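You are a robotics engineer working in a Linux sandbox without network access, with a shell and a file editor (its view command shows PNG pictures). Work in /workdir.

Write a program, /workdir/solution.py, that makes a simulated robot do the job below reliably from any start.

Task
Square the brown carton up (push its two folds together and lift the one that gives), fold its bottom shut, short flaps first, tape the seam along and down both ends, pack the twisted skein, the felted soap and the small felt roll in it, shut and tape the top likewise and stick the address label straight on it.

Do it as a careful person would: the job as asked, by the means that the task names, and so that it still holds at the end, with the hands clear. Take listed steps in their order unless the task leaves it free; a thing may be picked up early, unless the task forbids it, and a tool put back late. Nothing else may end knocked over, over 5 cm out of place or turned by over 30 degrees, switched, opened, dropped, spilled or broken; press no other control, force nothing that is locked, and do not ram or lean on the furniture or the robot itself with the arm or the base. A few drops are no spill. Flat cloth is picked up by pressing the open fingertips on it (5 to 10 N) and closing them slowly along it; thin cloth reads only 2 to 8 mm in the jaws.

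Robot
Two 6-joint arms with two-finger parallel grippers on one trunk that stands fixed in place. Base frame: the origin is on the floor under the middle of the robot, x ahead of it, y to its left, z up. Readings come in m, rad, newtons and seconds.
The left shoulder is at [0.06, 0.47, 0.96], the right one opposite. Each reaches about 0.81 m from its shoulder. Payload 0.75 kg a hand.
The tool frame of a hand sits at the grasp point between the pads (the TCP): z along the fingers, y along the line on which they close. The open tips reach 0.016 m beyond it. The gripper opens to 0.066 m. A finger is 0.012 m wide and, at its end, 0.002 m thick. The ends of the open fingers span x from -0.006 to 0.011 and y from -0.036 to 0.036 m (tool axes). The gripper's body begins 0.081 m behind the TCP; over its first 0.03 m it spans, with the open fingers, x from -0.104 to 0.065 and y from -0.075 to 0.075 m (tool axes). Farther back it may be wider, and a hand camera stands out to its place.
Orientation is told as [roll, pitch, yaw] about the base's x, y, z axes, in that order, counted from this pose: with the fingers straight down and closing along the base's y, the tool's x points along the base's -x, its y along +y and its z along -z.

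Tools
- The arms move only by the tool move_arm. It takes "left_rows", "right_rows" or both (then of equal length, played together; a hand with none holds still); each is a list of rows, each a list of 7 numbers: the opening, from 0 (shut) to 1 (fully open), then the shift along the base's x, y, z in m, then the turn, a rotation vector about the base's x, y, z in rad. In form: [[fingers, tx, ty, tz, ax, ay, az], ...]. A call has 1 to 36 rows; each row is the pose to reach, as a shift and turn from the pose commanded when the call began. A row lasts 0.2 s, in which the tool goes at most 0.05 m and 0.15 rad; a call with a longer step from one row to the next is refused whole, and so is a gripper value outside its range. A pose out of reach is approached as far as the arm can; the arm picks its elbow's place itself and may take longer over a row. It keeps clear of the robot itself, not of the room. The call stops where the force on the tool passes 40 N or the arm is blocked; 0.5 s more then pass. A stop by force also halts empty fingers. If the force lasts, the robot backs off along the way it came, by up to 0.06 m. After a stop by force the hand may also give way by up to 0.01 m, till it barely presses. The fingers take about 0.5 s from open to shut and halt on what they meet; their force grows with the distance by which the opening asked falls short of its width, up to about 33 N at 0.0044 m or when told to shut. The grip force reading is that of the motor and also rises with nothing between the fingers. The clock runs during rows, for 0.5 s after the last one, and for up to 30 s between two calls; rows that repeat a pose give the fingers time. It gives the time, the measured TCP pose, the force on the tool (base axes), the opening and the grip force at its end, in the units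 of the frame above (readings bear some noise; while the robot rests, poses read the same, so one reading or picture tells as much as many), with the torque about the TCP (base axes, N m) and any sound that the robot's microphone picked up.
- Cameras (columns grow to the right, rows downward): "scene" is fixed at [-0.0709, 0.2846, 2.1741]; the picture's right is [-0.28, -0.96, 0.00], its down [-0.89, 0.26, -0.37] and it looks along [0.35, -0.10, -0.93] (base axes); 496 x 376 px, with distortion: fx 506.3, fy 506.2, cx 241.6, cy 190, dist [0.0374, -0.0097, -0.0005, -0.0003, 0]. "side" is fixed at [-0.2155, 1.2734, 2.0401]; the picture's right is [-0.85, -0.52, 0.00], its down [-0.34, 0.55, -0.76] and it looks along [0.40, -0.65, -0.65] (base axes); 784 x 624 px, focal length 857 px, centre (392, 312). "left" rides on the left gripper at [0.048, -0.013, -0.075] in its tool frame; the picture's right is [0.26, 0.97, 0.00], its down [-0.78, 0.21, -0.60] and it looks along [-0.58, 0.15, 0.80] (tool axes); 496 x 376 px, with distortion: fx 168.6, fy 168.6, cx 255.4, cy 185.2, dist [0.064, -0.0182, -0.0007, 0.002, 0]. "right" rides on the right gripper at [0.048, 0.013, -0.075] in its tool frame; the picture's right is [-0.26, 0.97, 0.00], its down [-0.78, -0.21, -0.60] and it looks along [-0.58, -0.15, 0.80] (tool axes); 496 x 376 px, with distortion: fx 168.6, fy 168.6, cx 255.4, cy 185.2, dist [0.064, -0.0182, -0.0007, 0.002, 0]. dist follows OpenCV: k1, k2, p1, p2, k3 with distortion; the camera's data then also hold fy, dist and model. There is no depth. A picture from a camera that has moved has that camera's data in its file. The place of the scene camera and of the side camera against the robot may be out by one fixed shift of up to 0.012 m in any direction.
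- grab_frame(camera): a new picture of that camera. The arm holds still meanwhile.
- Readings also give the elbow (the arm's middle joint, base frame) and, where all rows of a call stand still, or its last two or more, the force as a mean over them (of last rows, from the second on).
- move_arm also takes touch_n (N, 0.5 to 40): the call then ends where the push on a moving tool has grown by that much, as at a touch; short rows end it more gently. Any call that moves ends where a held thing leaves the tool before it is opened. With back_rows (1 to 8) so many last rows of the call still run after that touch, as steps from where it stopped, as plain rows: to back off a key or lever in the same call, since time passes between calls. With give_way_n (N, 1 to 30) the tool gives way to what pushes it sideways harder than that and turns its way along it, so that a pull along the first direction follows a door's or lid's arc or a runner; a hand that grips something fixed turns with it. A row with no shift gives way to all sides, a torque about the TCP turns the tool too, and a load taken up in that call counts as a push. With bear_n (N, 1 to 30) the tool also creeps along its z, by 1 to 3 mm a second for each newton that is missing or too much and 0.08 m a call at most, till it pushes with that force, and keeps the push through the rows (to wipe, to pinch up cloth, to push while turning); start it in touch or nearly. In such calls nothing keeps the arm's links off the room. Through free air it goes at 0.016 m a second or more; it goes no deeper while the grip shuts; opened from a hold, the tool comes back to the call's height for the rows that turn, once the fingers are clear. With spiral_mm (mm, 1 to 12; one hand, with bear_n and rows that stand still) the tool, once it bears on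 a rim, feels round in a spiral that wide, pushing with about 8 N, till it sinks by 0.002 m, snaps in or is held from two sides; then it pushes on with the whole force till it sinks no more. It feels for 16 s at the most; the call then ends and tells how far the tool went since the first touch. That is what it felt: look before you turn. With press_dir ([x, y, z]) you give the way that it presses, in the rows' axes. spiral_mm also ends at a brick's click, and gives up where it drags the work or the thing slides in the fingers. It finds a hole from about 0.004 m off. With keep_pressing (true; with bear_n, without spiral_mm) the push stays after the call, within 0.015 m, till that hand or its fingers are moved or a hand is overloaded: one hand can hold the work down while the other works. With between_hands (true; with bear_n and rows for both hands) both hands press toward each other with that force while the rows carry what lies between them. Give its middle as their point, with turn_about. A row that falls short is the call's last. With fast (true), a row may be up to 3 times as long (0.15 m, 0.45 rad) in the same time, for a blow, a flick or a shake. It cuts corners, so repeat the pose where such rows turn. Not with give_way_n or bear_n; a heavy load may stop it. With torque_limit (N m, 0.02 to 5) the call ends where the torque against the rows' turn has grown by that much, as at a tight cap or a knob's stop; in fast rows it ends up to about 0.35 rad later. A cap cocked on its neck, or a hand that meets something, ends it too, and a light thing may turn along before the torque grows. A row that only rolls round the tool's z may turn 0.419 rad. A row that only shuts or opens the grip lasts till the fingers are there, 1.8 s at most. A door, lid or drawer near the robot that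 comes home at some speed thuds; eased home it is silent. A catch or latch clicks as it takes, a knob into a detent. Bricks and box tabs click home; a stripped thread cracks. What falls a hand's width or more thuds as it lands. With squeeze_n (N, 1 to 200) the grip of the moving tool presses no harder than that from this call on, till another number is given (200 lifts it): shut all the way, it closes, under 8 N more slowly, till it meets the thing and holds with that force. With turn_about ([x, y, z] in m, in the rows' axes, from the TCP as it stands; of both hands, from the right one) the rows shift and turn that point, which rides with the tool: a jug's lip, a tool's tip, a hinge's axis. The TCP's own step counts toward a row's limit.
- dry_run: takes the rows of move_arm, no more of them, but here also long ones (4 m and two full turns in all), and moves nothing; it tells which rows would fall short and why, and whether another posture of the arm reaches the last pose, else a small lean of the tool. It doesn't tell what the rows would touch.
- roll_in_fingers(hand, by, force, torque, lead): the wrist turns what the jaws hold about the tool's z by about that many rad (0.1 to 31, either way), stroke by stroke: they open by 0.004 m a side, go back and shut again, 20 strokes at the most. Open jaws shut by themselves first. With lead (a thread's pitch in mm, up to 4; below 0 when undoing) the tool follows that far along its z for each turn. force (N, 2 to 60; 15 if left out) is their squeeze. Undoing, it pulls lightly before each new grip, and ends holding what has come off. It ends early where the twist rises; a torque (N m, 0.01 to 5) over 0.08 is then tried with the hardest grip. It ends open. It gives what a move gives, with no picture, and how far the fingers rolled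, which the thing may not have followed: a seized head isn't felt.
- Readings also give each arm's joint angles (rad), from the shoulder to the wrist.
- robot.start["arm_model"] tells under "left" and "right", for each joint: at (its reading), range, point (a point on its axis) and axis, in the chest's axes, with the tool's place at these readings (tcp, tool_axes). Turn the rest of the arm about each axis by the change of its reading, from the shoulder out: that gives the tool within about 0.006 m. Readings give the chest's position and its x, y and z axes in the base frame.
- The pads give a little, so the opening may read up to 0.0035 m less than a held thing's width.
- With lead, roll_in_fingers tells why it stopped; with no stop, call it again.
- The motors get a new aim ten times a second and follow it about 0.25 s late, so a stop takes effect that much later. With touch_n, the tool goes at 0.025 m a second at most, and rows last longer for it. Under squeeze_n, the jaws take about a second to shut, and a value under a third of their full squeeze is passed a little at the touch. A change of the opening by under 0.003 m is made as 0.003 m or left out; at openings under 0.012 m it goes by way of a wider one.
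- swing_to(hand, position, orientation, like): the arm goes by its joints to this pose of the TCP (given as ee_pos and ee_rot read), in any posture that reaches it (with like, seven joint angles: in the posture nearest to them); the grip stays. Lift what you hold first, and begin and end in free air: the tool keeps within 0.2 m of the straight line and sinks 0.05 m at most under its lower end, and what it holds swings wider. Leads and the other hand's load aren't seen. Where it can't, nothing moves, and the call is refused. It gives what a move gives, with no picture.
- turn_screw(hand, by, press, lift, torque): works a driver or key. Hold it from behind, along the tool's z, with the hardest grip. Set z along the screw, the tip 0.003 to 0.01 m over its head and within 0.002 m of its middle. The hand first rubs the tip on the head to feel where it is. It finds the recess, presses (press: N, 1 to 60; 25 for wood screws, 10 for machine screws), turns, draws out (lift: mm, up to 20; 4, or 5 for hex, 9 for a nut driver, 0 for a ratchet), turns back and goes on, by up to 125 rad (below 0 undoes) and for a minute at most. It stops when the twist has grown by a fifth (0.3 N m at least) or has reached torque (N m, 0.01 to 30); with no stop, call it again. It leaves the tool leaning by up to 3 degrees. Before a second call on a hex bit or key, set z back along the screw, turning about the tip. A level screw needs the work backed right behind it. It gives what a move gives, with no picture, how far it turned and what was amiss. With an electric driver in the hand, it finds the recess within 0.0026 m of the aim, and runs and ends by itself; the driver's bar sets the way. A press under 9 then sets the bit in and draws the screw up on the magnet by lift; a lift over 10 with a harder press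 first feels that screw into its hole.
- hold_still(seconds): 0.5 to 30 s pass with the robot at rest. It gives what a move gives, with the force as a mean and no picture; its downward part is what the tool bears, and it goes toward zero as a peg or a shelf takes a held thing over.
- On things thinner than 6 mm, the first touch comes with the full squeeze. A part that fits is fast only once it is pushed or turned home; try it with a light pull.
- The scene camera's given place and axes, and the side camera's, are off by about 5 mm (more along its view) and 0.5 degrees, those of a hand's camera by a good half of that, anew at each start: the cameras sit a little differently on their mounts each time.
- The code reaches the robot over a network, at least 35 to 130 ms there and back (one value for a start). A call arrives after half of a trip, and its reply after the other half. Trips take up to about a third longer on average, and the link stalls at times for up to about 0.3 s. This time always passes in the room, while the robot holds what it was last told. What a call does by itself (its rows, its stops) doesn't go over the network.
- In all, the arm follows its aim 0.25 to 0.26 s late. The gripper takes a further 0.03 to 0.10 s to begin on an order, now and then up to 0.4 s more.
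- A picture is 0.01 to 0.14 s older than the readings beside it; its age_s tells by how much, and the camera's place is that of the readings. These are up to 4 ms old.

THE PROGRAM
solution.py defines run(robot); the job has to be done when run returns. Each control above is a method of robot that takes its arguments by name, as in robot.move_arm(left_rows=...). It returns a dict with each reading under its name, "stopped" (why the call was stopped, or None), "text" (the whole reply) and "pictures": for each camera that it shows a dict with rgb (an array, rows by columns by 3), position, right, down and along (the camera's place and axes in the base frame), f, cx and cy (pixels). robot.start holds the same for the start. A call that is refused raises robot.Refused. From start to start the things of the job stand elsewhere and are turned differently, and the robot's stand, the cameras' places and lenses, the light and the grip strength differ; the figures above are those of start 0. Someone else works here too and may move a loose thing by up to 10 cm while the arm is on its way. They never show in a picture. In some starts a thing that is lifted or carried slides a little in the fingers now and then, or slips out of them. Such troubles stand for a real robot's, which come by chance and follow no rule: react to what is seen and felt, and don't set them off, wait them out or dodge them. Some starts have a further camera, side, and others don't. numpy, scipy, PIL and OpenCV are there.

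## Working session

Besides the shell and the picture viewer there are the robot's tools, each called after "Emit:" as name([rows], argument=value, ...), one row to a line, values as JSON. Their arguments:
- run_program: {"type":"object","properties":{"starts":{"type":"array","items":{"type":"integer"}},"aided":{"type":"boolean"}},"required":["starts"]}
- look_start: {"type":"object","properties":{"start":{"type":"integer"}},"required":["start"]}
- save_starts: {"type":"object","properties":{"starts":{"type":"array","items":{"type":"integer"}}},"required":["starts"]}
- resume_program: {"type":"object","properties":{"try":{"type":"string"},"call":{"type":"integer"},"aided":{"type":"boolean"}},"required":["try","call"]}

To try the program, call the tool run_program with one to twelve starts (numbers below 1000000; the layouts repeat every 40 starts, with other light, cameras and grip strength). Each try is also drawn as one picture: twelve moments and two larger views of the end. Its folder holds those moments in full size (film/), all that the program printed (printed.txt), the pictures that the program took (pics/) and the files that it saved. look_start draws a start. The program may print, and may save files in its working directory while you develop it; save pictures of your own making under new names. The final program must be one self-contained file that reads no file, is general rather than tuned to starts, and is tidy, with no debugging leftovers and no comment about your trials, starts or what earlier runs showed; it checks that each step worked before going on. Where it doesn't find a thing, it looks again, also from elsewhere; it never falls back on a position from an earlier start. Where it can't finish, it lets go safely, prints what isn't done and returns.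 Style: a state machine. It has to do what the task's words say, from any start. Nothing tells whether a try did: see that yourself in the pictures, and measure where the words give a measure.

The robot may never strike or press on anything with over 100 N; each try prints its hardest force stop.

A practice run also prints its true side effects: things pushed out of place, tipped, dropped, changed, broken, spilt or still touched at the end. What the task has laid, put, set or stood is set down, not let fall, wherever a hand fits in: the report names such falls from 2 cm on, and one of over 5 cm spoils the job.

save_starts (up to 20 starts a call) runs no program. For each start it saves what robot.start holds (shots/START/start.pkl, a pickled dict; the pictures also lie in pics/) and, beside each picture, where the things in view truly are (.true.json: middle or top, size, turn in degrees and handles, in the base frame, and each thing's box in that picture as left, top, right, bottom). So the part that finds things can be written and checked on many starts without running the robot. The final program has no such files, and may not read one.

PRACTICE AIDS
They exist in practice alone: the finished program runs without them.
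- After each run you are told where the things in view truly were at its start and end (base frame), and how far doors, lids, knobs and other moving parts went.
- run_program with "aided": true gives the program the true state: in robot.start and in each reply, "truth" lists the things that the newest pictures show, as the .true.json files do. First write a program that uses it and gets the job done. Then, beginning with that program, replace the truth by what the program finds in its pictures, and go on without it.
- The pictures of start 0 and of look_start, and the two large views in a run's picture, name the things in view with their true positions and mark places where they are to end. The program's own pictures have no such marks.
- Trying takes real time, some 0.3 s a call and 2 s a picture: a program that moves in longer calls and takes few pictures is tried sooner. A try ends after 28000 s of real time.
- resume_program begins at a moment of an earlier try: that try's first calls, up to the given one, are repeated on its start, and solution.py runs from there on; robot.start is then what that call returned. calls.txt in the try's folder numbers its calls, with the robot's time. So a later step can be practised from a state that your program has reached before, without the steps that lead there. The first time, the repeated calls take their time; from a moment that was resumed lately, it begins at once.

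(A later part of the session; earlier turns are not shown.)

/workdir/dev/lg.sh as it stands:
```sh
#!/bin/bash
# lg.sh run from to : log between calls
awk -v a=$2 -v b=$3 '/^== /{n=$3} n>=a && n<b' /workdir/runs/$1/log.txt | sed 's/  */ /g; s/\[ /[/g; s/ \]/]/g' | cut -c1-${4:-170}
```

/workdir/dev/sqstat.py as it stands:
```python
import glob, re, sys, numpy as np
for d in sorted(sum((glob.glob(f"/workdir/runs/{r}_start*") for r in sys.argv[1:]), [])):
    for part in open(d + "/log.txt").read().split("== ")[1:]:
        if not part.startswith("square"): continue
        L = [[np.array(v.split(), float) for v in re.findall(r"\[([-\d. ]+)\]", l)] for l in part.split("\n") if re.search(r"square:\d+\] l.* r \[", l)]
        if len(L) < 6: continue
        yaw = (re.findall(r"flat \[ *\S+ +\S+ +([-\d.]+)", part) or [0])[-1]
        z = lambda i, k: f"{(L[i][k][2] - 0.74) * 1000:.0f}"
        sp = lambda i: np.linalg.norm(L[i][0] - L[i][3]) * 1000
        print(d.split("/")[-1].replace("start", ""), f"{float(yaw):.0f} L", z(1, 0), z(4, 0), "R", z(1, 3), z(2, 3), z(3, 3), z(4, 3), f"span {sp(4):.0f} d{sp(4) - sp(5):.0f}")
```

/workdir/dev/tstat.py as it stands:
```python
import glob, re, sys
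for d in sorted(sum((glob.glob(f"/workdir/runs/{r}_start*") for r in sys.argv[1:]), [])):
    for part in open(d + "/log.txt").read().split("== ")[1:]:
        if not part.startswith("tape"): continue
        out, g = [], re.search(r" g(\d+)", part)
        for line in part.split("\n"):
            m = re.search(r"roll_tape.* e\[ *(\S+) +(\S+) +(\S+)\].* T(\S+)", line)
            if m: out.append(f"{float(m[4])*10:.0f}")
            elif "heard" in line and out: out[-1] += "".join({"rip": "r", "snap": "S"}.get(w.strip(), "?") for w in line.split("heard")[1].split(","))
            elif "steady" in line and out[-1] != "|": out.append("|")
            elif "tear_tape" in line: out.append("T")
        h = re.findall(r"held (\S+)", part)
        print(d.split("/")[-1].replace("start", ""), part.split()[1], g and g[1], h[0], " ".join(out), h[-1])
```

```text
truly, at the end (base frame, m): brown carton middle [0.38, -0.065, 0.792], turned 148.0 degrees; twisted skein middle [0.373, -0.03, 0.766], turned -31.0 degrees; brown carton inside top [0.418, -0.004, 0.748], turned 148.0 degrees; felted soap middle [0.415, 0.037, 0.762], turned -33.0 degrees; small felt roll middle [0.387, 0.004, 0.785], turned 149.0 degrees; address label middle [0.408, -0.031, 0.845], turned 59.0 degrees; brown carton right top flap middle [0.356, 0.036, 0.839], turned to 90.0 degrees (shut 90.0, open 0.0); brown carton front top flap middle [0.399, -0.035, 0.843], turned to 90.2 degrees (shut 90.0, open 0.0); brown carton back top flap middle [0.432, 0.03, 0.843], turned to 90.3 degrees (shut 90.0, open 0.0); brown carton left top flap middle [0.476, -0.041, 0.839], turned to 90.0 degrees (shut 90.0, open 0.0); brown carton right wall middle [0.325, 0.053, 0.792], turned to 87.8 degrees (shut 90.0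, open 0.0); brown carton back wall middle [0.451, 0.06, 0.792], turned to 92.2 degrees (shut 90.0, open 0.0); brown carton left wall middle [0.507, -0.058, 0.792], turned to 87.8 degrees (shut 90.0, open 0.0); brown carton front bottom flap middle [0.399, -0.035, 0.742], turned to 90.0 degrees (shut 90.0, open 0.0); brown carton back bottom flap middle [0.432, 0.03, 0.742], turned to 90.0 degrees (shut 90.0, open 0.0); brown carton left bottom flap middle [0.476, -0.041, 0.745], turned to 89.7 degrees (shut 90.0, open 0.0)
truly, parts that move: brown carton back bottom flap turns from 90 (shut) to 0 (open) degrees: 0 at the start, 0 to 90.4 on the way, 90 at the end; brown carton back wall turns from 90 (shut) to 0 (open) degrees: 178 at the start, 45 to 178 on the way, 92.2 at the end; brown carton front bottom flap turns from 90 (shut) to 0 (open) degrees: 0 at the start, -4.8 to 90.4 on the way, 90 at the end; brown carton left bottom flap turns from 90 (shut) to 0 (open) degrees: 0 at the start, -1.9 to 101.7 on the way, 89.7 at the end; brown carton left wall turns from 90 (shut) to 0 (open) degrees: 2 at the start, 2 to 135 on the way, 87.8 at the end; brown carton back top flap turns from 90 (shut) to 0 (open) degrees: 0 at the start, -35.4 to 90.4 on the way, 90.3 at the end; brown carton front top flap turns from 90 (shut) to 0 (open) degrees: 0 at the start, -35.4 to 90.3 on the way, 90.2 at the end; brown carton left top flap turns from 90 (shut) to 0 (open) degrees: 0 at the start, -2.9 to 159.9 on the way, 90 at the end
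  FIT 141 bot 0.413 -0.003 -32 sh0 q0.69 -1,-3,-0@93/90 -1,0,-0@5/1 2,0,-0@102/100 2,-2,1@92/90
  FIT 144 bot 0.412 -0.003 -33 sh1 q0.70 -1,-4,-0@92/90 -2,-0,-0@5/1 1,0,-0@102/100 2,-3,1@91/90
survey@0 make_room@32 slide@32 inspect_lying@39 make_room@43 square@43 inspect_lying@62 stand_up@66 short@80 crease_far@99 near@112 right@135 left@144 take_gun@151 right_gun@159 tape@164 put_gun@201 check_tape@206 tip_over@215 set_upright@229 spread@243 pick@255 stow@275 pick@287 stow@298 pick@311 stow@321 pick@333 gather@339 short@351 crease_far@376 near@389 right@412 left@418 take_gun@425 right_gun@436 tape@441 put_gun@478 check_tape@483 take_label@494 stick_label@510 press_label@533 -> done

start 102: the program ran to its end; ended at 1017 s after 588 calls; force stops 1, the hardest at 40 N; side effects: none; picture: runs/144_start102/film.png
truly, at the start (base frame, m): brown carton middle [0.387, 0.214, 0.742], turned -90.0 degrees; twisted skein middle [0.315, 0.48, 0.758], turned -86.0 degrees; brown carton inside top [0.342, 0.214, 0.813], turned -90.0 degrees; felted soap middle [0.4, 0.569, 0.756], turned 125.0 degrees; small felt roll middle [0.471, 0.401, 0.759], turned -5.0 degrees; address label middle [0.445, -0.31, 0.815], turned -90.0 degrees; brown carton back bottom flap middle [0.301, 0.074, 0.751], turned to 0.0 degrees (shut 90.0, open 0.0); brown carton back wall middle [0.387, 0.074, 0.751], turned to 178.0 degrees (shut 90.0, open 0.0); brown carton back top flap middle [0.473, 0.074, 0.751], turned to 0.0 degrees (shut 90.0, open 0.0); teal tape gun middle [0.439, -0.143, 0.769], turned 6.0 degrees; brown carton front bottom flap middle [0.301, 0.214, 0.742], turned to 0.0 degrees (shut 90.0, open 0.0); brown carton left bottom flap middle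 [0.305, 0.249, 0.748], turned to 0.0 degrees (shut 90.0, open 0.0); brown carton left wall middle [0.387, 0.249, 0.748], turned to 2.0 degrees (shut 90.0, open 0.0); leaflet middle [0.634, 0.42, 0.887], turned -90.0 degrees; brown carton front top flap middle [0.473, 0.214, 0.742], turned to 0.0 degrees (shut 90.0, open 0.0); brown carton left top flap middle [0.469, 0.249, 0.748], turned to 0.0 degrees (shut 90.0, open 0.0)
truly, at the end (base frame, m): brown carton middle [0.365, 0.009, 0.792], turned 154.0 degrees; twisted skein middle [0.354, 0.043, 0.766], turned -30.0 degrees; brown carton inside top [0.397, 0.073, 0.748], turned 154.0 degrees; felted soap middle [0.39, 0.111, 0.762], turned 155.0 degrees; small felt roll middle [0.364, 0.08, 0.786], turned 154.0 degrees; address label middle [0.377, 0.056, 0.845], turned -118.0 degrees; brown carton front top flap middle [0.381, 0.041, 0.843], turned to 90.2 degrees (shut 90.0, open 0.0); brown carton right top flap middle [0.331, 0.107, 0.839], turned to 89.9 degrees (shut 90.0, open 0.0); brown carton back top flap middle [0.407, 0.108, 0.843], turned to 90.2 degrees (shut 90.0, open 0.0); brown carton left top flap middle [0.457, 0.041, 0.838], turned to 91.3 degrees (shut 90.0, open 0.0); brown carton back wall middle [0.423, 0.14, 0.792], turned to 92.8 degrees (shut 90.0, open 0.0); brown carton right wall middle [0.298, 0.122, 0.792], turned to 87.2 degrees (shut 90.0, open 0.0); teal tape gun middle [0.434, -0.148, 0.769], turned 8.0 degrees; brown carton left wall middle [0.49, 0.027, 0.792], turned to 87.2 degrees (shut 90.0, open 0.0); brown carton front bottom flap middle [0.381, 0.041, 0.742], turned to 90.0 degrees (shut 90.0, open 0.0); brown carton back bottom flap middle [0.407, 0.108, 0.742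], turned to 90.0 degrees (shut 90.0, open 0.0)
truly, parts that move: brown carton back bottom flap turns from 90 (shut) to 0 (open) degrees: 0 at the start, 0 to 90.4 on the way, 90 at the end; brown carton back wall turns from 90 (shut) to 0 (open) degrees: 178 at the start, 45 to 178 on the way, 92.8 at the end; brown carton back top flap turns from 90 (shut) to 0 (open) degrees: 0 at the start, -35.7 to 90.3 on the way, 90.2 at the end; brown carton front bottom flap turns from 90 (shut) to 0 (open) degrees: 0 at the start, -4.6 to 90.7 on the way, 90 at the end; brown carton left bottom flap turns from 90 (shut) to 0 (open) degrees: 0 at the start, -2.1 to 107.1 on the way, 89.7 at the end; brown carton left wall turns from 90 (shut) to 0 (open) degrees: 2 at the start, 2 to 135 on the way, 87.2 at the end; brown carton front top flap turns from 90 (shut) to 0 (open) degrees: 0 at the start, -38.3 to 90.4 on the way, 90.2 at the end; brown carton left top flap turns from 90 (shut) to 0 (open) degrees: 0 at the start, -2 to 163.2 on the way, 91.3 at the end
  REACH square:1534 right short 0.009 to [0.379 0.104 0.83 ] q [ 1.04  0.97  0.83  0.09  0.91 -0.56]
  REACH square:1535 right short 0.009 to [ 0.381 -0.018  0.978] q [ 0.95  0.81  0.58 -0.    1.76 -0.61]
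tape: right hand out of reach, approached as far as the arm can: row 3 (row 3: the arm can't take that pose from this posture; short by 0.006 m and 0.017 rad)
  OFF 169 free_hands:1236 right q [ 0.93  0.13  1.72  0.97  0.09 -1.49] aim [ 0.93  0.12  1.74  1.48  0.08 -2.02]
  STOP 516 in row 3 (right hand): the force on the tool passed its limit at 40 N (the reading
tape: stopped in row 3 (right hand): the force on the tool passed its limit at 40 N (the readings are from after the stop); the commanded pose is now the measured one
survey@0 make_room@31 square@31 inspect_lying@50 stand_up@54 short@68 crease_far@87 near@100 right@123 left@129 take_gun@136 right_gun@144 tape@149 recover@166 inspect@177 right@181 left@187 take_gun@194 right_gun@205 tape@210 put_gun@251 check_tape@256 tip_over@264 set_upright@278 spread@292 pick@304 stow@315 pick@327 stow@338 pick@351 stow@361 pick@372 gather@378 short@390 crease_far@415 near@428 right@451 left@457 take_gun@464 right_gun@472 tape@478 recover@516 inspect@525 check_tape@530 take_label@541 stick_label@554 press_label@575 -> done

start 103: the program ran to its end; ended at 904 s after 520 calls; force stops 0; side effects: none; picture: runs/144_start103/film.png
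truly, at the start (base frame, m): brown carton middle [0.439, 0.115, 0.742], turned -77.0 degrees; twisted skein middle [0.375, 0.399, 0.758], turned 94.0 degrees; brown carton inside top [0.396, 0.105, 0.813], turned -77.0 degrees; felted soap middle [0.469, 0.366, 0.756], turned -149.0 degrees; small felt roll middle [0.586, 0.308, 0.759], turned -95.0 degrees; address label middle [0.649, -0.476, 0.815], turned -80.0 degrees; brown carton back bottom flap middle [0.388, -0.041, 0.751], turned to 0.0 degrees (shut 90.0, open 0.0); brown carton back wall middle [0.472, -0.021, 0.751], turned to 178.0 degrees (shut 90.0, open 0.0); brown carton front bottom flap middle [0.355, 0.095, 0.742], turned to 0.0 degrees (shut 90.0, open 0.0); brown carton left bottom flap middle [0.351, 0.13, 0.748], turned to 0.0 degrees (shut 90.0, open 0.0); brown carton left wall middle [0.431, 0.149, 0.748], turned to 2.0 degrees (shut 90.0, open 0.0); brown carton left top flap middle [0.511, 0.168, 0.748], turned to 0.0 degrees (shut 90.0, open 0.0); brown carton back top flap middle [0.556, -0.001, 0.751], turned to 0.0 degrees (shut 90.0, open 0.0); brown carton front top flap middle [0.523, 0.135, 0.742], turned to 0.0 degrees (shut 90.0, open 0.0); leaflet middle [0.734, 0.27, 0.887], turned -90.0 degrees; teal tape gun middle [0.554, -0.25, 0.769], turned 31.0 degrees
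truly, at the end (base frame, m): brown carton middle [0.382, -0.066, 0.792], turned 148.0 degrees; twisted skein middle [0.371, -0.03, 0.766], turned 145.0 degrees; brown carton inside top [0.419, -0.005, 0.748], turned 148.0 degrees; felted soap middle [0.414, 0.035, 0.762], turned -34.0 degrees; small felt roll middle [0.385, 0.005, 0.788], turned -33.0 degrees; address label middle [0.41, -0.024, 0.845], turned 57.0 degrees; brown carton right top flap middle [0.357, 0.035, 0.839], turned to 90.0 degrees (shut 90.0, open 0.0); brown carton front top flap middle [0.4, -0.036, 0.843], turned to 90.3 degrees (shut 90.0, open 0.0); brown carton back top flap middle [0.433, 0.029, 0.843], turned to 90.3 degrees (shut 90.0, open 0.0); brown carton left top flap middle [0.476, -0.042, 0.839], turned to 90.1 degrees (shut 90.0, open 0.0); brown carton right wall middle [0.326, 0.053, 0.792], turned to 87.3 degrees (shut 90.0, open 0.0); brown carton back wall middle [0.452, 0.059, 0.792], turned to 92.7 degrees (shut 90.0, open 0.0); brown carton left wall middle [0.508, -0.06, 0.792], turned to 87.3 degrees (shut 90.0, open 0.0); brown carton front bottom flap middle [0.4, -0.036, 0.742], turned to 90.0 degrees (shut 90.0, open 0.0); brown carton back bottom flap middle [0.433, 0.029, 0.742], turned to 90.0 degrees (shut 90.0, open 0.0); brown carton left bottom flap middle [0.476, -0.042, 0.745], turned to 89.7 degrees (shut 90.0, open 0.0)
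truly, parts that move: brown carton back bottom flap turns from 90 (shut) to 0 (open) degrees: 0 at the start, 0 to 90.4 on the way, 90 at the end; brown carton back wall turns from 90 (shut) to 0 (open) degrees: 178 at the start, 45 to 178 on the way, 92.7 at the end; brown carton front bottom flap turns from 90 (shut) to 0 (open) degrees: 0 at the start, -4.8 to 90.6 on the way, 90 at the end; brown carton left bottom flap turns from 90 (shut) to 0 (open) degrees: 0 at the start, -2.3 to 103 on the way, 89.7 at the end; brown carton left wall turns from 90 (shut) to 0 (open) degrees: 2 at the start, 2 to 135 on the way, 87.3 at the end; brown carton left top flap turns from 90 (shut) to 0 (open) degrees: 0 at the start, -3.5 to 161.9 on the way, 90.1 at the end; brown carton back top flap turns from 90 (shut) to 0 (open) degrees: 0 at the start, -34.5 to 90.4 on the way, 90.3 at the end; brown carton front top flap turns from 90 (shut) to 0 (open) degrees: 0 at the start, -34.8 to 90.4 on the way, 90.3 at the end
  REACH square:1532 right short 0.014 to [ 0.463 -0.05   0.886] q [ 0.8   0.97  0.58  0.    1.6  -1.  ]
  REACH square:1534 right short 0.025 to [0.447 0.059 0.825] q [ 0.87  1.02  0.74  0.28  1.03 -1.04]
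survey@0 make_room@31 square@31 inspect_lying@50 stand_up@54 short@68 crease_far@87 near@101 right@124 left@130 take_gun@137 right_gun@145 tape@151 put_gun@188 check_tape@194 tip_over@203 set_upright@217 spread@231 pick@243 stow@253 pick@265 stow@276 pick@290 stow@300 pick@311 gather@317 short@329 crease_far@354 near@367 right@390 left@396 take_gun@403 right_gun@411 tape@416 put_gun@453 check_tape@459 take_label@471 stick_label@484 press_label@507 -> done
```

```bash
cd /workdir && python3 dev/tstat.py 144; dev/lg.sh 144_start102 144 177 190 | grep -v "fit \|spot" | cut -c1-190 | head -60; dev/lg.sh 144_start102 505 525 190 | grep -v "fit \|spot" | cut -c1-190; python3 dev/sqstat.py 143 144
```

```text
144_100 149 33 41/1 1 8r 7rr 2 4r 6r | 5rr 4rr 5rr 4 7 8 8r 6r 7r TS 42/3
144_100 414 33 42/0 2 8r 7r 1r 8 4r 5r | 6rr 4rrr 5rr 4 6 8 9r 7r 7rSr TS 47/3
144_101 164 33 33/-0 2 8r 6r 2r 5r 5r | 3rr 3rrr 5rr 5 6 9 8r 7r 6r TS 33/4
144_101 441 33 42/-0 2 8r 6r 2 3r 4r | 3rr 3rrr 5rr 4 7 8 10 7r 7r TS 44/4
144_102 149 23 28/0 2 8 8 10 12 9rr 2 6 11/-0
144_102 210 23 28/-0 2 8 8r 6r 2 7r 4r 6 | 6rr 5rrr 5rr 5 6 6 8r 9 9r TS 23/11
144_102 478 23 33/-0 2 7 9r 6Srr 2 8r 4r 6r | 4rr 5rr 5rr 4 7r 7 9r 4r 33/6
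144_103 151 33 30/1 2 8r 6r 2r 6r 5r | 5rr 4rr 6rr 5 7 7 9r 6r 6r TS 32/3
144_103 416 33 39/0 2 8r 7r 2 5r 5r | 5rr 4rrr 6rr 6 7 9 10r 7r 8r TS 41/5
144_94 167 33 31/-0 2 8r 6r 1r 4 6r | 4rr 4rrr 5rr 4 6 8 9 7r 8r TS 33/2
144_94 431 32 36/-0 2 8r 7r 2 6r 6r | 4rr 4rrr 5rr 4 6 8r 9 7r 7r TSrS 38/3
144_95 195 26 35/0 2 7 10r 6r 2r 6r 4r | 5rr 3rrr 5rr 6 6 9 9r 7r 9r TS 34/10
144_95 462 26 42/-0 2 7 9r 5r 1 7r 2r 4r | 5rr 4rrr 6rr 5 7 8r 11 8r 7rSr TS 48/7
144_96 172 30 43/0 2 9r 7r 0 8r 3r 5r | 5rr 4rrr 5rr 6 8r 9 10 8r 9r TS 47/4
144_96 434 30 43/-0 1 8r 6r 2r 8 4r 6r | 6rr 4rrr 5rr 4 7 9r 10 8r 9rSr TS 46/4
144_97 164 30 35/0 1 8r 6r 2 5r 6rr | 6rr 4rr 5rr 7r 7 9 10 10r 8r TS 41/8
144_97 433 30 45/0 2 8r 6r 2 7r 5r 6r | 7rr 5rrr 6rr 6 7r 9 12 8r 8r TSrS 52/7
144_98 157 32 26/-1 2 8r 7r 2 4r 5r | 6rr 4rrr 5rr 6 6 8r 9 7r 7r TS 27/3
144_98 422 32 31/-0 1 9r 7r 2r 7 2r 6r | 6rr 4rrr 6rr 5 7 8 8r 7r 9rSr TS 33/4
144_99 174 33 40/1 2 8r 7r 2r 9 2r 5rr | 4rr 3rrr 5rr 5 5 9r 12 8r 8r TS 42/2
144_99 437 33 41/0 2 10r 7r 0 8r 5r 6r | 6rr 4rrr 6rr 5 8 9r 10 7r 8r TSrS 43/3
== right_gun 144
 held 53/-0 roller [0.12 0.033 0.153] q0.81
 choose right [0.04, -90.0] [0.8 0.1 1.2 0.2 1.2 -0.4] 0.21
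 [146 258s travel:539] r [0.381 -0.07 1.133] e[-1 2 -3] r1 F[1 2 -6] w0.0218 T0.16 g24
 held 53/0 roller [0.121 0.033 0.154] q0.81
 [148 264s right_gun:1823] r [0.39 -0.06 1.148] e[3 -2 -1] r1 F[3 1 -8] w0.0218 T0.21 g23
 held 28/-0 roller [0.176 0.031 0.093] q0.81
== tape 149
 choose right [] [0.8 0.5 1. 0.4 0.7 -0.6] 0.56
 [150 268s travel:539] r [0.506 0.025 1.153] e[0 -2 4] r1 F[-8 -8 -8] w0.0218 T0.21 g23
 held 28/0 roller [0.181 0.034 0.097] q0.78
 [152 273s roll_tape:1865] r [0.552 0.003 1.07] e[1 -2 1] r1 F[-5 -2 -4] w0.0218 T0.21 g23
 rips0 at [144 -2 -36]
 held 28/0 roller [0.181 0.034 0.097] q0.80
 [154 274s roll_tape:1865] r [0.524 0.027 1.064] e[-15 18 -2] r5 F[12 6 -1] w0.0224 T0.77 g23
 rips0 at [108 6 -42]
 held 27/-3 roller [0.184 0.022 0.095] q0.79
 [156 275s roll_tape:1865] r [0.519 0.028 1.06] e[-21 19 -7] r5 F[16 7 -2] w0.0235 T0.79 g23
 rips0 at [104 4 -47]
 held 26/-8 roller [0.187 0.008 0.091] q0.79
 [158 277s roll_tape:1865] r [0.516 0.029 1.06] e[-25 20 -7] r7 F[16 8 -4] w0.0248 T1.00 g23
 rips0 at [105 1 -48]
 held 24/-12 roller [0.191 -0.006 0.085] q0.79
 [160 278s roll_tape:1865] r [0.515 0.027 1.061] e[-26 18 -7] r7 F[16 8 -4] w0.026 T1.18 g23
 rips0 at [107 -1 -49]
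 held 23/-15 roller [0.192 -0.018 0.081] q0.79
 [162 281s roll_tape:1865] r [0.483 0.041 1.107] e[-24 15 -9] r8 F[14 5 -5] w0.0266 T0.88 g23
 heard rip, rip
 held 23/-17 roller [0.19 -0.024 0.08] q0.81
 [164 286s roll_tape:1865] r [0.409 0.065 1.113] e[6 -7 -9] r1 F[8 8 -1] w0.022 T0.22 g23
 held 11/-0 roller [0.18 0.032 0.031] q0.73
 FAR right hand row 3 (row 3: the arm can't take that pose from this posture; short by 0.006 m and 0.017 rad)
 TROUBLE right hand out of reach, approached as far as the arm can: row 3 (row 3: the arm can't take that pose from this posture; short by 0.006 m and 0.017 rad)
 [166 288s roll_tape:1865] r [0.407 0.068 1.104] e[0 0 0] r0 F[2 0 0] w0.0218 T0.55 g23
 ^ raised in roll_tape:1865
== recover 166
 [167 290s free_hands:1233] r [0.429 0.051 1.099] e[2 -1 -5] r2 F[0 3 -8] w0.0218 T0.20 g23
 heard snap
 [168 291s free_hands:1234] r [0.429 0.051 1.099] e[2 -1 -5] r2 F[0 3 -7] w0.0218 T0.25 g23
 [169 293s free_hands:1236] r [0.4 0.012 1.095] e[2 1 -8] r3 F[6 8 -5] w0.0218 T0.34 g23
 OFF 169 free_hands:1236 right q [0.93 0.13 1.72 0.97 0.09 -1.49] aim [0.93 0.12 1.74 1.48 0.08 -2.02]
 [170 294s settle:420] r [0.399 0.011 1.106] e[1 0 2] r1 F[7 8 -6] w0.0218 T0.24 g23
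 choose right [] [0.9 0.3 1.9 -0.4 0.8 -2.1] 0.13
 [171 298s travel:539] r [0.397 -0.162 0.889] e[-3 -2 7] r3 F[0 0 -1] w0.0218 T0.55 g23
 [172 302s put_back:1218] r [0.402 -0.16 0.762] e[1 -1 8] r1 F[-1 0 1] w0.0218 T0.45 g23
 [173 303s jaws:409] r [0.402 -0.16 0.761] e[1 -1 7] r1 F[-2 -2 2] w0.0659
 [174 305s put_back:1221] r [0.404 -0.157 0.889] e[3 2 7] r1 F[1 0 -4] w0.0659
 [175 307s jaws:409] l [0.289 0.094 0.916] e[0 -2 1] r1 F[-2 1 8] w0.0652
 [176 308s let_go:1575] l [0.271 0.103 0.968] e[1 0 0] r0 F[0 -1 -4] w0.0659
 [177 311s free_hands:1236] l [0.253 0.132 1.087] e[0 0 0] r0 F[0 -1 -4] w0.0659
== recover 516
 [517 896s free_hands:1233] r [0.113 0.219 0.906] e[-4 1 2] r1 F[2 -8 -2] w0.0234 T0.46 g23
 [518 897s free_hands:1234] r [0.109 0.219 0.912] e[-4 2 4] r1 F[-1 1 0] w0.0234 T0.81 g23
 [519 901s free_hands:1236] r [0.108 0.165 1.012] e[-2 2 -16] r1 F[-3 11 -8] w0.0234 T0.31 g23
 heard snap
 [520 901s settle:420] r [0.108 0.164 1.027] e[-3 1 -2] r0 F[-3 10 -8] w0.0234 T0.35 g23
 choose right [] [0.9 0.2 1.9 -0.5 0.8 -2.] 0.17
 [521 908s travel:539] r [0.378 -0.165 0.893] e[-4 -3 6] r2 F[4 6 -6] w0.0218 T0.45 g22
 [522 911s put_back:1218] r [0.382 -0.162 0.77] e[-1 0 11] r1 F[0 0 2] w0.0218 T0.44 g23
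 [523 913s jaws:409] r [0.382 -0.162 0.769] e[-1 0 10] r1 F[-1 0 3] w0.0659
 [524 915s put_back:1221] r [0.383 -0.161 0.898] e[0 2 12] r1 F[2 2 -5] w0.0659
 [525 917s free_hands:1236] l [0.397 0.143 0.962] e[2 0 0] r0 F[6 -3 -2] w0.0
143_79 -78 L -2 2 R -1 -1 5 4 span 352 d13
143_84 -90 L -4 -1 R -2 -2 3 3 span 356 d13
143_89 -80 L -3 1 R -2 0 4 5 span 353 d12
143_90 -81 L -5 -1 R -2 -1 3 3 span 353 d13
143_91 -84 L -4 -1 R 3 3 9 10 span 355 d13
143_92 -90 L -5 -1 R -1 -1 4 4 span 352 d13
144_100 -81 L -3 0 R 1 1 5 6 span 352 d12
144_101 -90 L -4 -1 R -3 -1 3 4 span 347 d13
144_102 -90 L -3 1 R 0 0 6 7 span 351 d11
144_103 -77 L -5 0 R -5 -5 0 1 span 351 d11
144_94 -88 L -4 -1 R -1 -1 5 5 span 351 d14
144_95 -79 L -3 1 R -2 -1 6 5 span 347 d49
144_95 -79 L -3 2 R -1 0 5 4 span 347 d13
144_96 -76 L -4 1 R -1 2 4 4 span 354 d14
144_97 -89 L -3 1 R -1 1 4 5 span 354 d12
144_98 -91 L -4 0 R -3 -3 2 2 span 353 d13
144_99 -97 L -3 1 R -1 3 4 5 span 348 d12
```

```bash
cd /workdir && cat dev/src/a_base.py
```

```text
"""Squares, tapes, packs, shuts and labels a carton with two arms.

Lengths are in metres, forces in newtons and angles in degrees, except joint angles and rotation vectors (rad).
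"""
import collections
import contextlib
import functools
import itertools
import math
import re

import cv2
import numpy as np
from scipy.optimize import least_squares
from scipy.spatial.transform import Rotation

X, Y, Z = np.eye(3)
NONE = np.zeros(3)
DOWN = np.diag([-1.0, 1.0, -1.0])
TIP, JAWS = 0.016, 0.066
TABLE = 0.74
LONG, SHORT, HIGH, FLAP, BOARD = 0.21, 0.14, 0.101, 0.07, 0.0035


class Trouble(Exception):
    """A step cannot be finished."""


class Stopped(Trouble):
    """The robot ended a motion early."""


# ---------------------------------------------------------------- geometry

def vec(*a):
    return np.array(a, float)


def norm(v):
    return math.sqrt(np.dot(v, v))


def unit(v):
    return np.asarray(v, float) / norm(v)


def units(v):
    return v / (np.linalg.norm(v, axis=-1, keepdims=True) + 1e-12)


def sin(degrees):
    return math.sin(math.radians(degrees))


def cos(degrees):
    return math.cos(math.radians(degrees))


def ramp(x, x0, x1, y0, y1):
    return float(np.interp(x, [x0, x1], [y0, y1]))


def turn(rv):
    return cv2.Rodrigues(np.asarray(rv, float))[0]


def rot(axis, degrees):
    return turn(unit(axis) * math.radians(degrees))


def rotvec(R):
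    return Rotation.from_matrix(R).as_rotvec()


def heading(degrees):
    return vec(cos(degrees), sin(degrees), 0)


def azimuth(v):
    return math.degrees(math.atan2(v[1], v[0]))


def wrap(angle, period=360.0):
    return (angle + period / 2) % period - period / 2


def level(p, z=TABLE):
    return vec(p[0], p[1], z)


def lean(toward, tilt, roll=0.0):
    """Tool axes with the fingers tilted from straight down toward a heading, then rolled."""
    return rot(Z, toward) @ rot(Y, -tilt) @ DOWN @ rot(Z, roll)


def tip_at(point, R, grip=None, push=None):
    """A way point that puts the middle between the fingertips at a point."""
    return point - TIP * R[:, 2], R, grip, push


def block(middle, yaw, size):
    """An obstacle: middle, axes and half sizes."""
    return np.asarray(middle, float), rot(Z, yaw), np.asarray(size, float) / 2


def between(low, high):
    return block(np.add(low, high) / 2, 0, np.subtract(high, low))


def depths(balls, blocks):
    """How deep the balls (rows of x, y, z, radius) reach into each of the blocks."""
    found = []
    for middle, axes, half in blocks:
        out = np.abs((balls[:, :3] - middle) @ axes) - half
        gap = np.linalg.norm(np.maximum(out, 0), axis=1) + np.minimum(out.max(axis=1), 0) - balls[:, 3]
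        found.append(max(0.0, -gap.min()))
    return np.array(found)


def overlap(balls, blocks):
    return depths(balls, blocks).max(initial=0.0)


# ---------------------------------------------------------------- arms

class Arm:
    """Kinematics, corrected readings and the running command of one arm."""

    JOINTS = [0, 1, 3, 4, 5, 6]
    FRICTION = vec(0.0018, 0.0104, 0.0068, 0.0039, 0.0031, 0.0031)
    SAG = vec(0.0, 0.0375, 0.0174, 0.006, 0.051, 0.0)
    GIVE = 1 / vec(70, 250, 230, 80, 150, 80)
    BODY = np.array([[0, y, -0.095, 0.02] for y in (-0.06, -0.03, 0, 0.03, 0.06)]
                    + [[0, 0, z, 0.042] for z in (-0.125, -0.16, -0.2)]
                    + [[0.05, 0, -0.088, 0.018], [-0.06, 0, -0.115, 0.028], [-0.095, 0, -0.112, 0.028]])

    def __init__(self, name, start):
        self.name, self.side = name, 1 if name == "left" else -1
        model, chest = start["arm_model"][name], np.array(start["chest position"])
        self.q0 = np.array(model["at"])[self.JOINTS]
        self.range = np.array(model["range"])[self.JOINTS]
        self.points = np.array(model["point"])[self.JOINTS] + chest
        self.axes = np.array([unit(model["axis"][k]) for k in self.JOINTS])
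        self.p0 = np.array(model["tcp"]) + chest
        self.R0 = Rotation.from_matrix(np.array(model["tool_axes"]).T).as_matrix()
        tcp, _, points, axes = self.fk(np.zeros(6))
        self.shoulder, self.upper = points[1], points[2] - points[1]
        self.fore, self.hand = norm(points[4] - points[2]), norm(tcp - points[4])
        self.signs = np.sign(axes.sum(axis=1))
        self.offset, self.shift = np.zeros(6), np.zeros(3)
        self.grip, self.drag, self.push, self.load = 1.0, np.zeros(6), NONE, np.zeros((0, 4))
        self.holds = None
        self.read(start)
        self.adopt()
        self.cmd = self.command(self.p, self.R, self.q)

    def read(self, reply):
        self.raw = (np.array(reply[self.name + "_ee_pos"], float),
                    Rotation.from_euler("xyz", reply[self.name + "_ee_rot"]).as_matrix() @ DOWN,
                    np.array(reply[self.name + "_joint angles"], float)[self.JOINTS])
        self.force = np.array(reply[self.name + "_force"], float)
        self.width = reply[self.name + "_width"]
        self.correct()

    def correct(self):
        """The true pose: the joints stand off their readings by fixed amounts."""
        p, R, q = self.raw
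        self.q = q + self.offset
        (p0, R0), (p1, R1) = self.fk(q)[:2], self.fk(self.q)[:2]
        self.p, self.R = p + p1 - p0 + self.shift, R1 @ R0.T @ R

    def adopt(self):
        """Take the measured pose as the aim."""
        self.aim, self.aim_q = (self.p.copy(), self.R.copy()), self.q.copy()

    @property
    def tip(self):
        return self.p + TIP * self.R[:, 2]

    @property
    def miss(self):
        return norm(self.p - self.aim[0]) + 0.05 * norm(rotvec(self.R @ self.aim[1].T))

    def fk(self, q):
        R, t, points, axes = np.eye(3), NONE, np.empty((6, 3)), np.empty((6, 3))
        for k in range(6):
            points[k], axes[k] = R @ self.points[k] + t, R @ self.axes[k]
            R = R @ turn(self.axes[k] * (q[k] - self.q0[k]))
            t = points[k] - R @ self.points[k]
        return R @ self.p0 + t, R @ self.R0, points, axes

    def pose(self, q):
        p, R = self.fk(q)[:2]
        return p + self.shift, R

    def postures(self, p, R):
        """Both sets of joint angles that give this pose, and how far the wrist is beyond full stretch."""
        reach = p - self.shift - self.hand * R[:, 2] - self.shoulder
        upper, fore = norm(self.upper), self.fore
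        beyond = norm(reach) - 0.982 * (upper + fore)
        span = norm(reach) - max(beyond, 0.0)
        bend = math.acos(max(-1.0, (span ** 2 - upper ** 2 - fore ** 2) / (2 * upper * fore)))
        slope = math.acos(reach[2] / norm(reach)) - math.atan2(fore * math.sin(bend), upper + fore * math.cos(bend))
        waist, crank = math.atan2(reach[1], reach[0]), math.atan2(self.upper[0], self.upper[2])
        M = turn(-Y * (slope + bend)) @ turn(-Z * waist) @ R
        roll, spin = math.atan2(M[1, 2], M[0, 2]), math.atan2(M[2, 1], -M[2, 0])
        pitch = math.atan2(math.hypot(M[0, 2], M[1, 2]), M[2, 2])
        both = [vec(waist, slope - crank, bend + crank, roll + k * math.pi, pitch * (1 - 2 * k), spin + k * math.pi)
                for k in (0, 1)]
        return [wrap(q * self.signs, 2 * math.pi) for q in both], beyond

    def droop(self, p, R):
        """The shoulder's angle at this pose."""
        return self.postures(p, R)[0][0][1]

    def eased(self, elbow):
        """The pose with this angle of the elbow and the shoulder as it is, in which the fingers still point at their aim."""
        (p, R), wrist = self.aim, self.fk(np.r_[self.aim_q[:2], elbow, self.aim_q[3:]])[2][4] + self.shift
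        return wrist + self.hand * unit(p - wrist), turn(np.cross(R[:, 2], unit(p - wrist))) @ R

    def follow(self, p, R, near):
        """The posture nearest to a given one, whatever the joints' ranges."""
        both, beyond = self.postures(p, R)
        return near + min((wrap(q - near, 2 * math.pi) for q in both), key=norm), beyond

    def room(self, q):
        """How far each joint is from the end of its range."""
        return np.minimum(q - self.offset - self.range[:, 0], self.range[:, 1] - q + self.offset)

    def ik(self, p, R, near=None):
        """The posture for a pose, and by how much it fails to give it."""
        q, beyond = self.follow(p, R, self.aim_q if near is None else near)
        inside = np.clip(q, *(self.range.T + self.offset))
        return inside, max(beyond, 0.0) + 0.2 * norm(q - inside)

    def command(self, p, R, q):
        """The pose to ask for, so that the soft joints come to rest at p, R."""
        at, axes_now, points, axes = self.fk(q)
        lever = np.cross(axes, at - 0.1 * axes_now[:, 2] - points) @ Z
        dq = self.drag + self.SAG * lever + self.GIVE * (np.cross(axes, at - points) @ self.push) - self.offset
        there, axes_there = self.fk(q + dq)[:2]
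        return p - self.shift + there - at, axes_there @ axes_now.T @ R

    def hardest(self, direction):
        """The push that takes the command as far from the tool as the robot allows without calling it blocked."""
        at, _, points, axes = self.fk(self.q)
        levers = np.cross(axes, at - points)
        return 0.072 / norm(self.GIVE * (levers @ direction) @ levers)

    def row(self, p, R, gain):
        """Advance the aim to p, R and give the pose to ask for."""
        q, miss = self.ik(p, R)
        if miss > 0.002:
            p, R = self.pose(q)
        self.drag = np.clip(self.drag + gain * (q - self.aim_q), -self.FRICTION, self.FRICTION)
        self.aim, self.aim_q = (p, R), q
        return self.command(p, R, q)

    def halt(self, row, reset):
        """A stop leaves the command on the row's line as far along as the tool got, or resets it to hold the tool there."""
        (p0, _), (p1, R1) = row
        along = unit(p1 - p0) if norm(p1 - p0) > 1e-5 else NONE
        self.push = NONE
        self.adopt()
        self.cmd = p0 + along * np.clip(np.dot(self.raw[0] - p0, along), 0.0, norm(p1 - p0)), R1
        if reset:
            self.cmd = self.command(self.p, self.R, self.q)

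    def learn(self, gain):
        """In free air, what the tool misses its aim by is put down to the command."""
        (p, R), (cp, cR) = self.aim, self.cmd
        self.cmd = cp + gain * (self.p - p), turn(gain * rotvec(self.R @ R.T)) @ cR

    def steer(self, axis, point=NONE):
        """Likewise, but only along one axis and for a point that rides with the tool; the next move makes it good."""
        miss = 0.7 * np.dot(self.p + self.R @ point - self.aim[0] - self.aim[1] @ point, axis) * axis
        self.cmd, self.aim = ((p + miss, R) for p, R in (self.cmd, self.aim))
        self.aim_q = self.ik(*self.aim)[0]

    def balls(self, p, R, grip=None):
        """The hand as balls; with an opening also its fingers and what they hold."""
        local = self.BODY
        if grip is not None:
            fingers = [[0.002, k * (grip * JAWS / 2 + y), z, r] for k in (1, -1)
                       for y, z, r in ((0.002, 0.01, 0.007), (0.006, -0.012, 0.013), (0.012, -0.04, 0.022))]
            local = np.vstack([local, fingers, self.load])
        return np.column_stack([p + local[:, :3] @ R.T, local[:, 3]])

    def blocks(self):
        """The hand and forearm, where they are aimed, as obstacles for the other arm."""
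        p, R = self.aim
        points = self.fk(self.aim_q)[2]
        spans = [((-0.02, -0.077, -0.115), (0.02, 0.077, -0.076)), ((-0.12, -0.025, -0.14), (0.066, 0.025, -0.08)),
                 ((-0.04, -0.04, -0.24), (0.04, 0.04, -0.1)),
                 ((-0.02, -0.02 - self.grip * JAWS / 2, -0.08), (0.025, 0.02 + self.grip * JAWS / 2, -0.02))]
        hand = [(p + R @ np.add(low, high) / 2, R, np.subtract(high, low) / 2) for low, high in spans]
        return hand + [block(points[4] + (points[2] - points[4]) * k, 0, [0.07] * 3) for k in (0.2, 0.4, 0.6)]

    def strain(self, poses, q):
        """What it costs in reach, joint room and turning of the wrist to lead the tool from a posture through these poses."""
        worst, turned = 0.0, 0.0
        for p, R, *_ in poses:
            last, (q, beyond) = q, self.follow(p, R, q)
            tight = np.maximum(0.0, 0.2 - self.room(q))
            worst = max(worst, 100 * max(0.0, beyond) + 10 * max(0.0, beyond + 0.052) + 20 * np.dot(tight, tight)
                        + np.interp(abs(q[4]), [0, 0.25, 0.5], [1.7, 0.2, 0]))
            turned += abs(q[3] - last[3])
        return worst + 0.1 * turned

    def rate(self, poses):
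        """The least cost of these poses, with that of getting to the posture to begin in; and that posture."""
        return min(((self.strain(poses, q) + 0.03 * norm(q - self.aim_q) + 0.2 * (q[4] * self.aim_q[4] < 0) + 0.5 * (q[4] < 0), q)
                    for q in self.postures(*poses[0][:2])[0]), key=lambda rated: rated[0])


class Hands:
    """Moves one arm or both through way points, each (position, axes, opening, push); None keeps a part."""

    PACE = vec(16, 16, 14, 9, 10, 9)

    def __init__(self, robot):
        self.robot, self.heard = robot, ""
        self.L, self.R = Arm("left", robot.start), Arm("right", robot.start)
        self.solid = {"table": [between((0.15, -1, 0), (1, 1, TABLE))],
                      "stand": [between((-0.5, -0.7, 0), (0.195, 0.7, 0.862))],
                      "shoulders": [block(arm.shoulder - 0.04 * Z, 0, (0.16, 0.16, 0.2)) for arm in (self.L, self.R)]}

    def other(self, arm):
        return self.R if arm is self.L else self.L

    @staticmethod
    def fill(ways, now, step, swing):
        """Cut the ways into rows of equal number.

        A shoulder starts to rise gently, and stays slow while its arm is stretched, or its strain would read as a blow.
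        """
        rows, speed = {arm: [] for arm in ways}, 0.0
        for i in range(max(map(len, ways.values()))):
            goal = {}
            for arm, way in ways.items():
                given = (*way[min(i, len(way) - 1)], None, None, None)
                goal[arm] = tuple(old if new is None else new for old, new in zip(now[arm], given))
            turns = {arm: rotvec(goal[arm][1] @ now[arm][1].T) for arm in ways}
            n = max(max(norm(goal[arm][0] - now[arm][0]) / step, norm(turns[arm]) / swing,
                        norm(goal[arm][3] - now[arm][3]) / 2.5) for arm in ways)
            rise = max(1e-9, *(arm.droop(*now[arm][:2]) - arm.droop(*goal[arm][:2]) for arm in ways))
            shares, fastest = [], ramp(max(arm.postures(*now[arm][:2])[1] for arm in ways), -0.06, -0.025, 0.09, 0.022)
            while sum(shares) < 1 - 1e-6:
                speed = min(rise / max(n, 1.0), speed + 0.012, fastest)
                shares.append(speed / rise)
            for arm in ways:
                (p, R, _, push), (target, _, grip, pushed) = now[arm], goal[arm]
                rows[arm] += [(p + (target - p) * k, turn(turns[arm] * k) @ R, grip, push + (pushed - push) * k)
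                              for k in np.cumsum(shares) / sum(shares)]
            now = goal
        return rows

    def go(self, ways, step=0.03, swing=0.11, free=False, gain=5.0, **options):
        """Raises Stopped where the robot ends the motion early. free: the hands end in free air."""
        ways = {arm: [way] if isinstance(way, tuple) else list(way) for arm, way in ways.items()}
        rows = self.fill(ways, {arm: (*arm.aim, arm.grip, arm.push) for arm in ways}, step, swing)
        done, total, moving = 0, len(next(iter(rows.values()))), list(ways)
        while done < total:
            asked, lists = {}, {}
            for arm in ways:
                asked[arm], lists[arm.name + "_rows"] = [arm.cmd], []
                for p, axes, arm.grip, arm.push in rows[arm][done:done + 36]:
                    (cp, cR), (lp, lR) = arm.row(p, axes, gain), asked[arm][-1]
                    shift, rv = cp - lp, rotvec(cR @ lR.T)
                    cp = lp + shift / max(1.0, norm(shift) / 0.049)
                    cR = turn(rv / max(1.0, norm(rv) / 0.147)) @ lR
                    asked[arm].append((cp, cR))
                    row = (arm.grip, *(cp - arm.cmd[0]), *rotvec(cR @ arm.cmd[1].T))
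                    lists[arm.name + "_rows"].append([float(v) for v in row])
                arm.cmd = asked[arm][-1]
            reply = self.robot.move_arm(**lists, **options)
            self.note(reply)
            short = re.search(r"\w+ hand out of reach.*", reply["text"])
            why = reply["stopped"] or short and max(arm.miss for arm in ways) > 0.012 and short.group()
            if not why:
                done += 36
                continue
            found = re.search(r"row (\d+)", why)
            played, idle = int(found.group(1)) if found else 1, self.other(next(iter(ways)))
            if idle not in ways:
                ways[idle] = rows[idle] = [(*idle.aim, idle.grip, idle.push)] * total
                asked[idle] = [idle.cmd] * (played + 1)
            for arm in ways:
                arm.halt(asked[arm][played - 1:played + 1], "measured one" in why)
                arm.grip = rows[arm][done + played - 1][2]
            if "left the tool" not in why or any(arm.holds and arm.name + " hand" in why for arm in ways):
                raise Stopped(why)
            done += min(played, total - done - 1)
        if free:
            for arm in moving:
                arm.learn(0.5)

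    def note(self, reply):
        self.L.read(reply)
        self.R.read(reply)
        self.heard += "".join(re.findall(r"heard:(.*)", reply["text"]))

    def jaws(self, arms, grip, push=None):
        """Open or shut the fingers where they stand; a hard squeeze may count as a block, and is then finished."""
        for arm in arms:
            arm.holds, arm.load = None, np.zeros((0, 4))
        for _ in range(2):
            with contextlib.suppress(Stopped):
                return self.go({arm: [(None, None, grip, push)] * 4 for arm in arms})

    def settle(self, *arms, within=0.0015):
        """Correct hands that are in free air till they rest at their aims."""
        for _ in range(3):
            off = [arm for arm in arms if arm.miss > within]
            if not off:
                return
            for arm in off:
                arm.learn(0.9)
                arm.aim_q = arm.ik(arm.p, arm.R)[0]
            self.go({arm: arm.aim for arm in off}, gain=12.0)

    def creep(self, goals, steps):
        """Move level in short steps, and correct the height after each."""
        starts = {arm: arm.aim[0] for arm in goals}
        for k in np.arange(1, steps + 1) / steps:
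            self.go({arm: (level(starts[arm] + k * (p - starts[arm]), p[2]), *more) for arm, (p, *more) in goals.items()}, step=0.004)
            for arm in goals:
                arm.steer(Z)

    def lower(self, arm, depth):
        """Go down in steps by at most this much, till the hand lags because something bears it."""
        lag = arm.p[2] - arm.aim[0][2]
        for _ in range(round(depth / 0.007)):
            self.go({arm: (arm.aim[0] - 0.007 * Z,)})
            if arm.p[2] - arm.aim[0][2] > lag + 0.005:
                return

    def obstacles(self, arm, ignore=()):
        found = [] if "hand" in ignore else self.other(arm).blocks()
        return found + [b for name, blocks in self.solid.items() if name not in ignore for b in blocks]

    def sample(self, arm, way):
        return self.fill({arm: way}, {arm: (*way[0][:2], arm.grip, NONE)}, 0.05, 0.25)[arm]

    def rate(self, arm, way, ignore=()):
        """What a way costs in reach, joint room and overlap of the hand's body with things."""
        poses = self.sample(arm, way)
        cost, first = arm.rate(poses)
        balls = np.vstack([arm.balls(p, R) for p, R, *_ in poses])
        return cost + 80 * overlap(balls, self.obstacles(arm, ignore)), first

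    def choose(self, arm, options, way_for, ignore=()):
        """Of options (dislike, arguments for way_for), the arguments of the cheapest way, its posture and its cost."""
        best = None
        for dislike, *arguments in sorted(options, key=lambda o: o[0]):
            if best and dislike >= best[2]:
                break
            cost, first = self.rate(arm, way_for(*arguments), ignore)
            if not best or dislike + cost < best[2]:
                best = arguments, first, dislike + cost
        return best

    def enter(self, arm, options, way_for, ignore=()):
        """Travel to the first point of the cheapest way and give its arguments."""
        arguments, first, _ = self.choose(arm, options, way_for, ignore)
        self.travel({arm: way_for(*arguments)[0]}, {arm: first})
        return arguments

    def route(self, arm, goal, q, grip):
        """Postures that lead to q with least overlap: directly, over higher points or by the arm's own side."""
        blocks, widest = self.obstacles(arm), max(grip, arm.grip)

        def raised(pose, near, up, back):
            return arm.ik(pose[0] + up * Z + back * unit(level(arm.shoulder - pose[0], 0)), pose[1], near)[0]

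        def steps(stops, pace):
            out = []
            for a, b in zip([arm.aim_q] + stops, stops):
                n = max(1, math.ceil(np.abs((b - a) * pace).max()))
                out += [a + (b - a) * k / n for k in range(1, n + 1)]
            return out

        def reach(postures):
            return depths(np.vstack([arm.balls(*arm.pose(s), widest) for s in postures]) + vec(0, 0, 0, 0.02), blocks)

        lifts = ((0.08, 0.0), (0.16, 0.06))
        starts = [[]] + [[raised(arm.aim, arm.aim_q, *lift)] for lift in lifts]
        ends = [[]] + [[raised(goal, q, *lift)] for lift in lifts]
        aside = np.r_[arm.ik(vec(0.3, 0.36 * arm.side, 1.1), lean(0, 20))[0][:3], (arm.aim_q + q)[3:] / 2]
        routes = [a + middle + b + [q] for middle in ([], [aside]) for a in starts for b in ends]
        best, unavoidable = None, reach([arm.aim_q, q])
        for stops in sorted(routes, key=lambda stops: len(steps(stops, self.PACE))):
            depth = (reach(steps(stops, self.PACE)) - unavoidable).max()
            if not best or depth < best[0] - 0.002:
                best = depth, stops
            if depth < 0.002:
                break
        return steps(best[1], self.PACE)

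    def flip(self, arm, q):
        """Rows cannot lead the wrist through its straight position, but a swing by the joints can. Tells whether it did."""
        p, R = arm.command(*arm.pose(q), q)
        try:
            reply = self.robot.swing_to(hand=arm.name, position=p.tolist(), like=np.insert(q - arm.offset, 2, 0.0).tolist(),
                                        orientation=Rotation.from_matrix(R @ DOWN).as_euler("xyz").tolist())
        except self.robot.Refused:
            return False
        self.note(reply)
        arm.aim, arm.aim_q, arm.cmd = arm.pose(q), q, (p, R)
        if reply["stopped"]:
            arm.halt([arm.cmd] * 2, True)
            raise Stopped(reply["stopped"])
        return True

    def flip_aside(self, arm):
        """Bend the wrist the other way high up on the arm's own side."""
        before = np.r_[arm.ik(vec(0.4, 0.4 * arm.side, 1.2), lean(0, 50))[0][:3], 0, 0.3 * np.sign(arm.aim_q[4]), 0]
        self.travel({arm: arm.pose(before)}, {arm: before})
        if not self.flip(arm, before * vec(1, 1, 1, 1, -1, 1)):
            raise Stopped(f"the {arm.name} wrist does not swing over")

    def travel(self, goals, postures=None):
        """Go by the joints to way points in free air."""
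        ways = {}
        for arm, goal in goals.items():
            p, R, grip, push = (*goal, None, None)[:4]
            q = arm.ik(p, R, (postures or {}).get(arm, arm.rate([goal])[1]))[0]
            route = [arm.aim_q] + self.route(arm, goal, q, arm.grip if grip is None else grip)
            ways[arm] = [(*arm.pose(s), grip, push) for s in route]
            if q[4] * arm.aim_q[4] < 0:
                bends = np.sign(q[4]) * np.array(route)[:, 4]
                before = max(np.flatnonzero(bends < -0.3), default=0)
                after = min(before + np.flatnonzero(bends[before:] > 0.3), default=len(route) - 1)
                self.go({arm: ways[arm][:before + 1]}, step=0.045, swing=0.14)
                if not self.flip(arm, route[after]):
                    self.flip_aside(arm)
                    return self.travel(goals, {**(postures or {}), arm: q})
                ways[arm] = ways[arm][after:]
        self.go(ways, step=0.045, swing=0.14, free=True)
```

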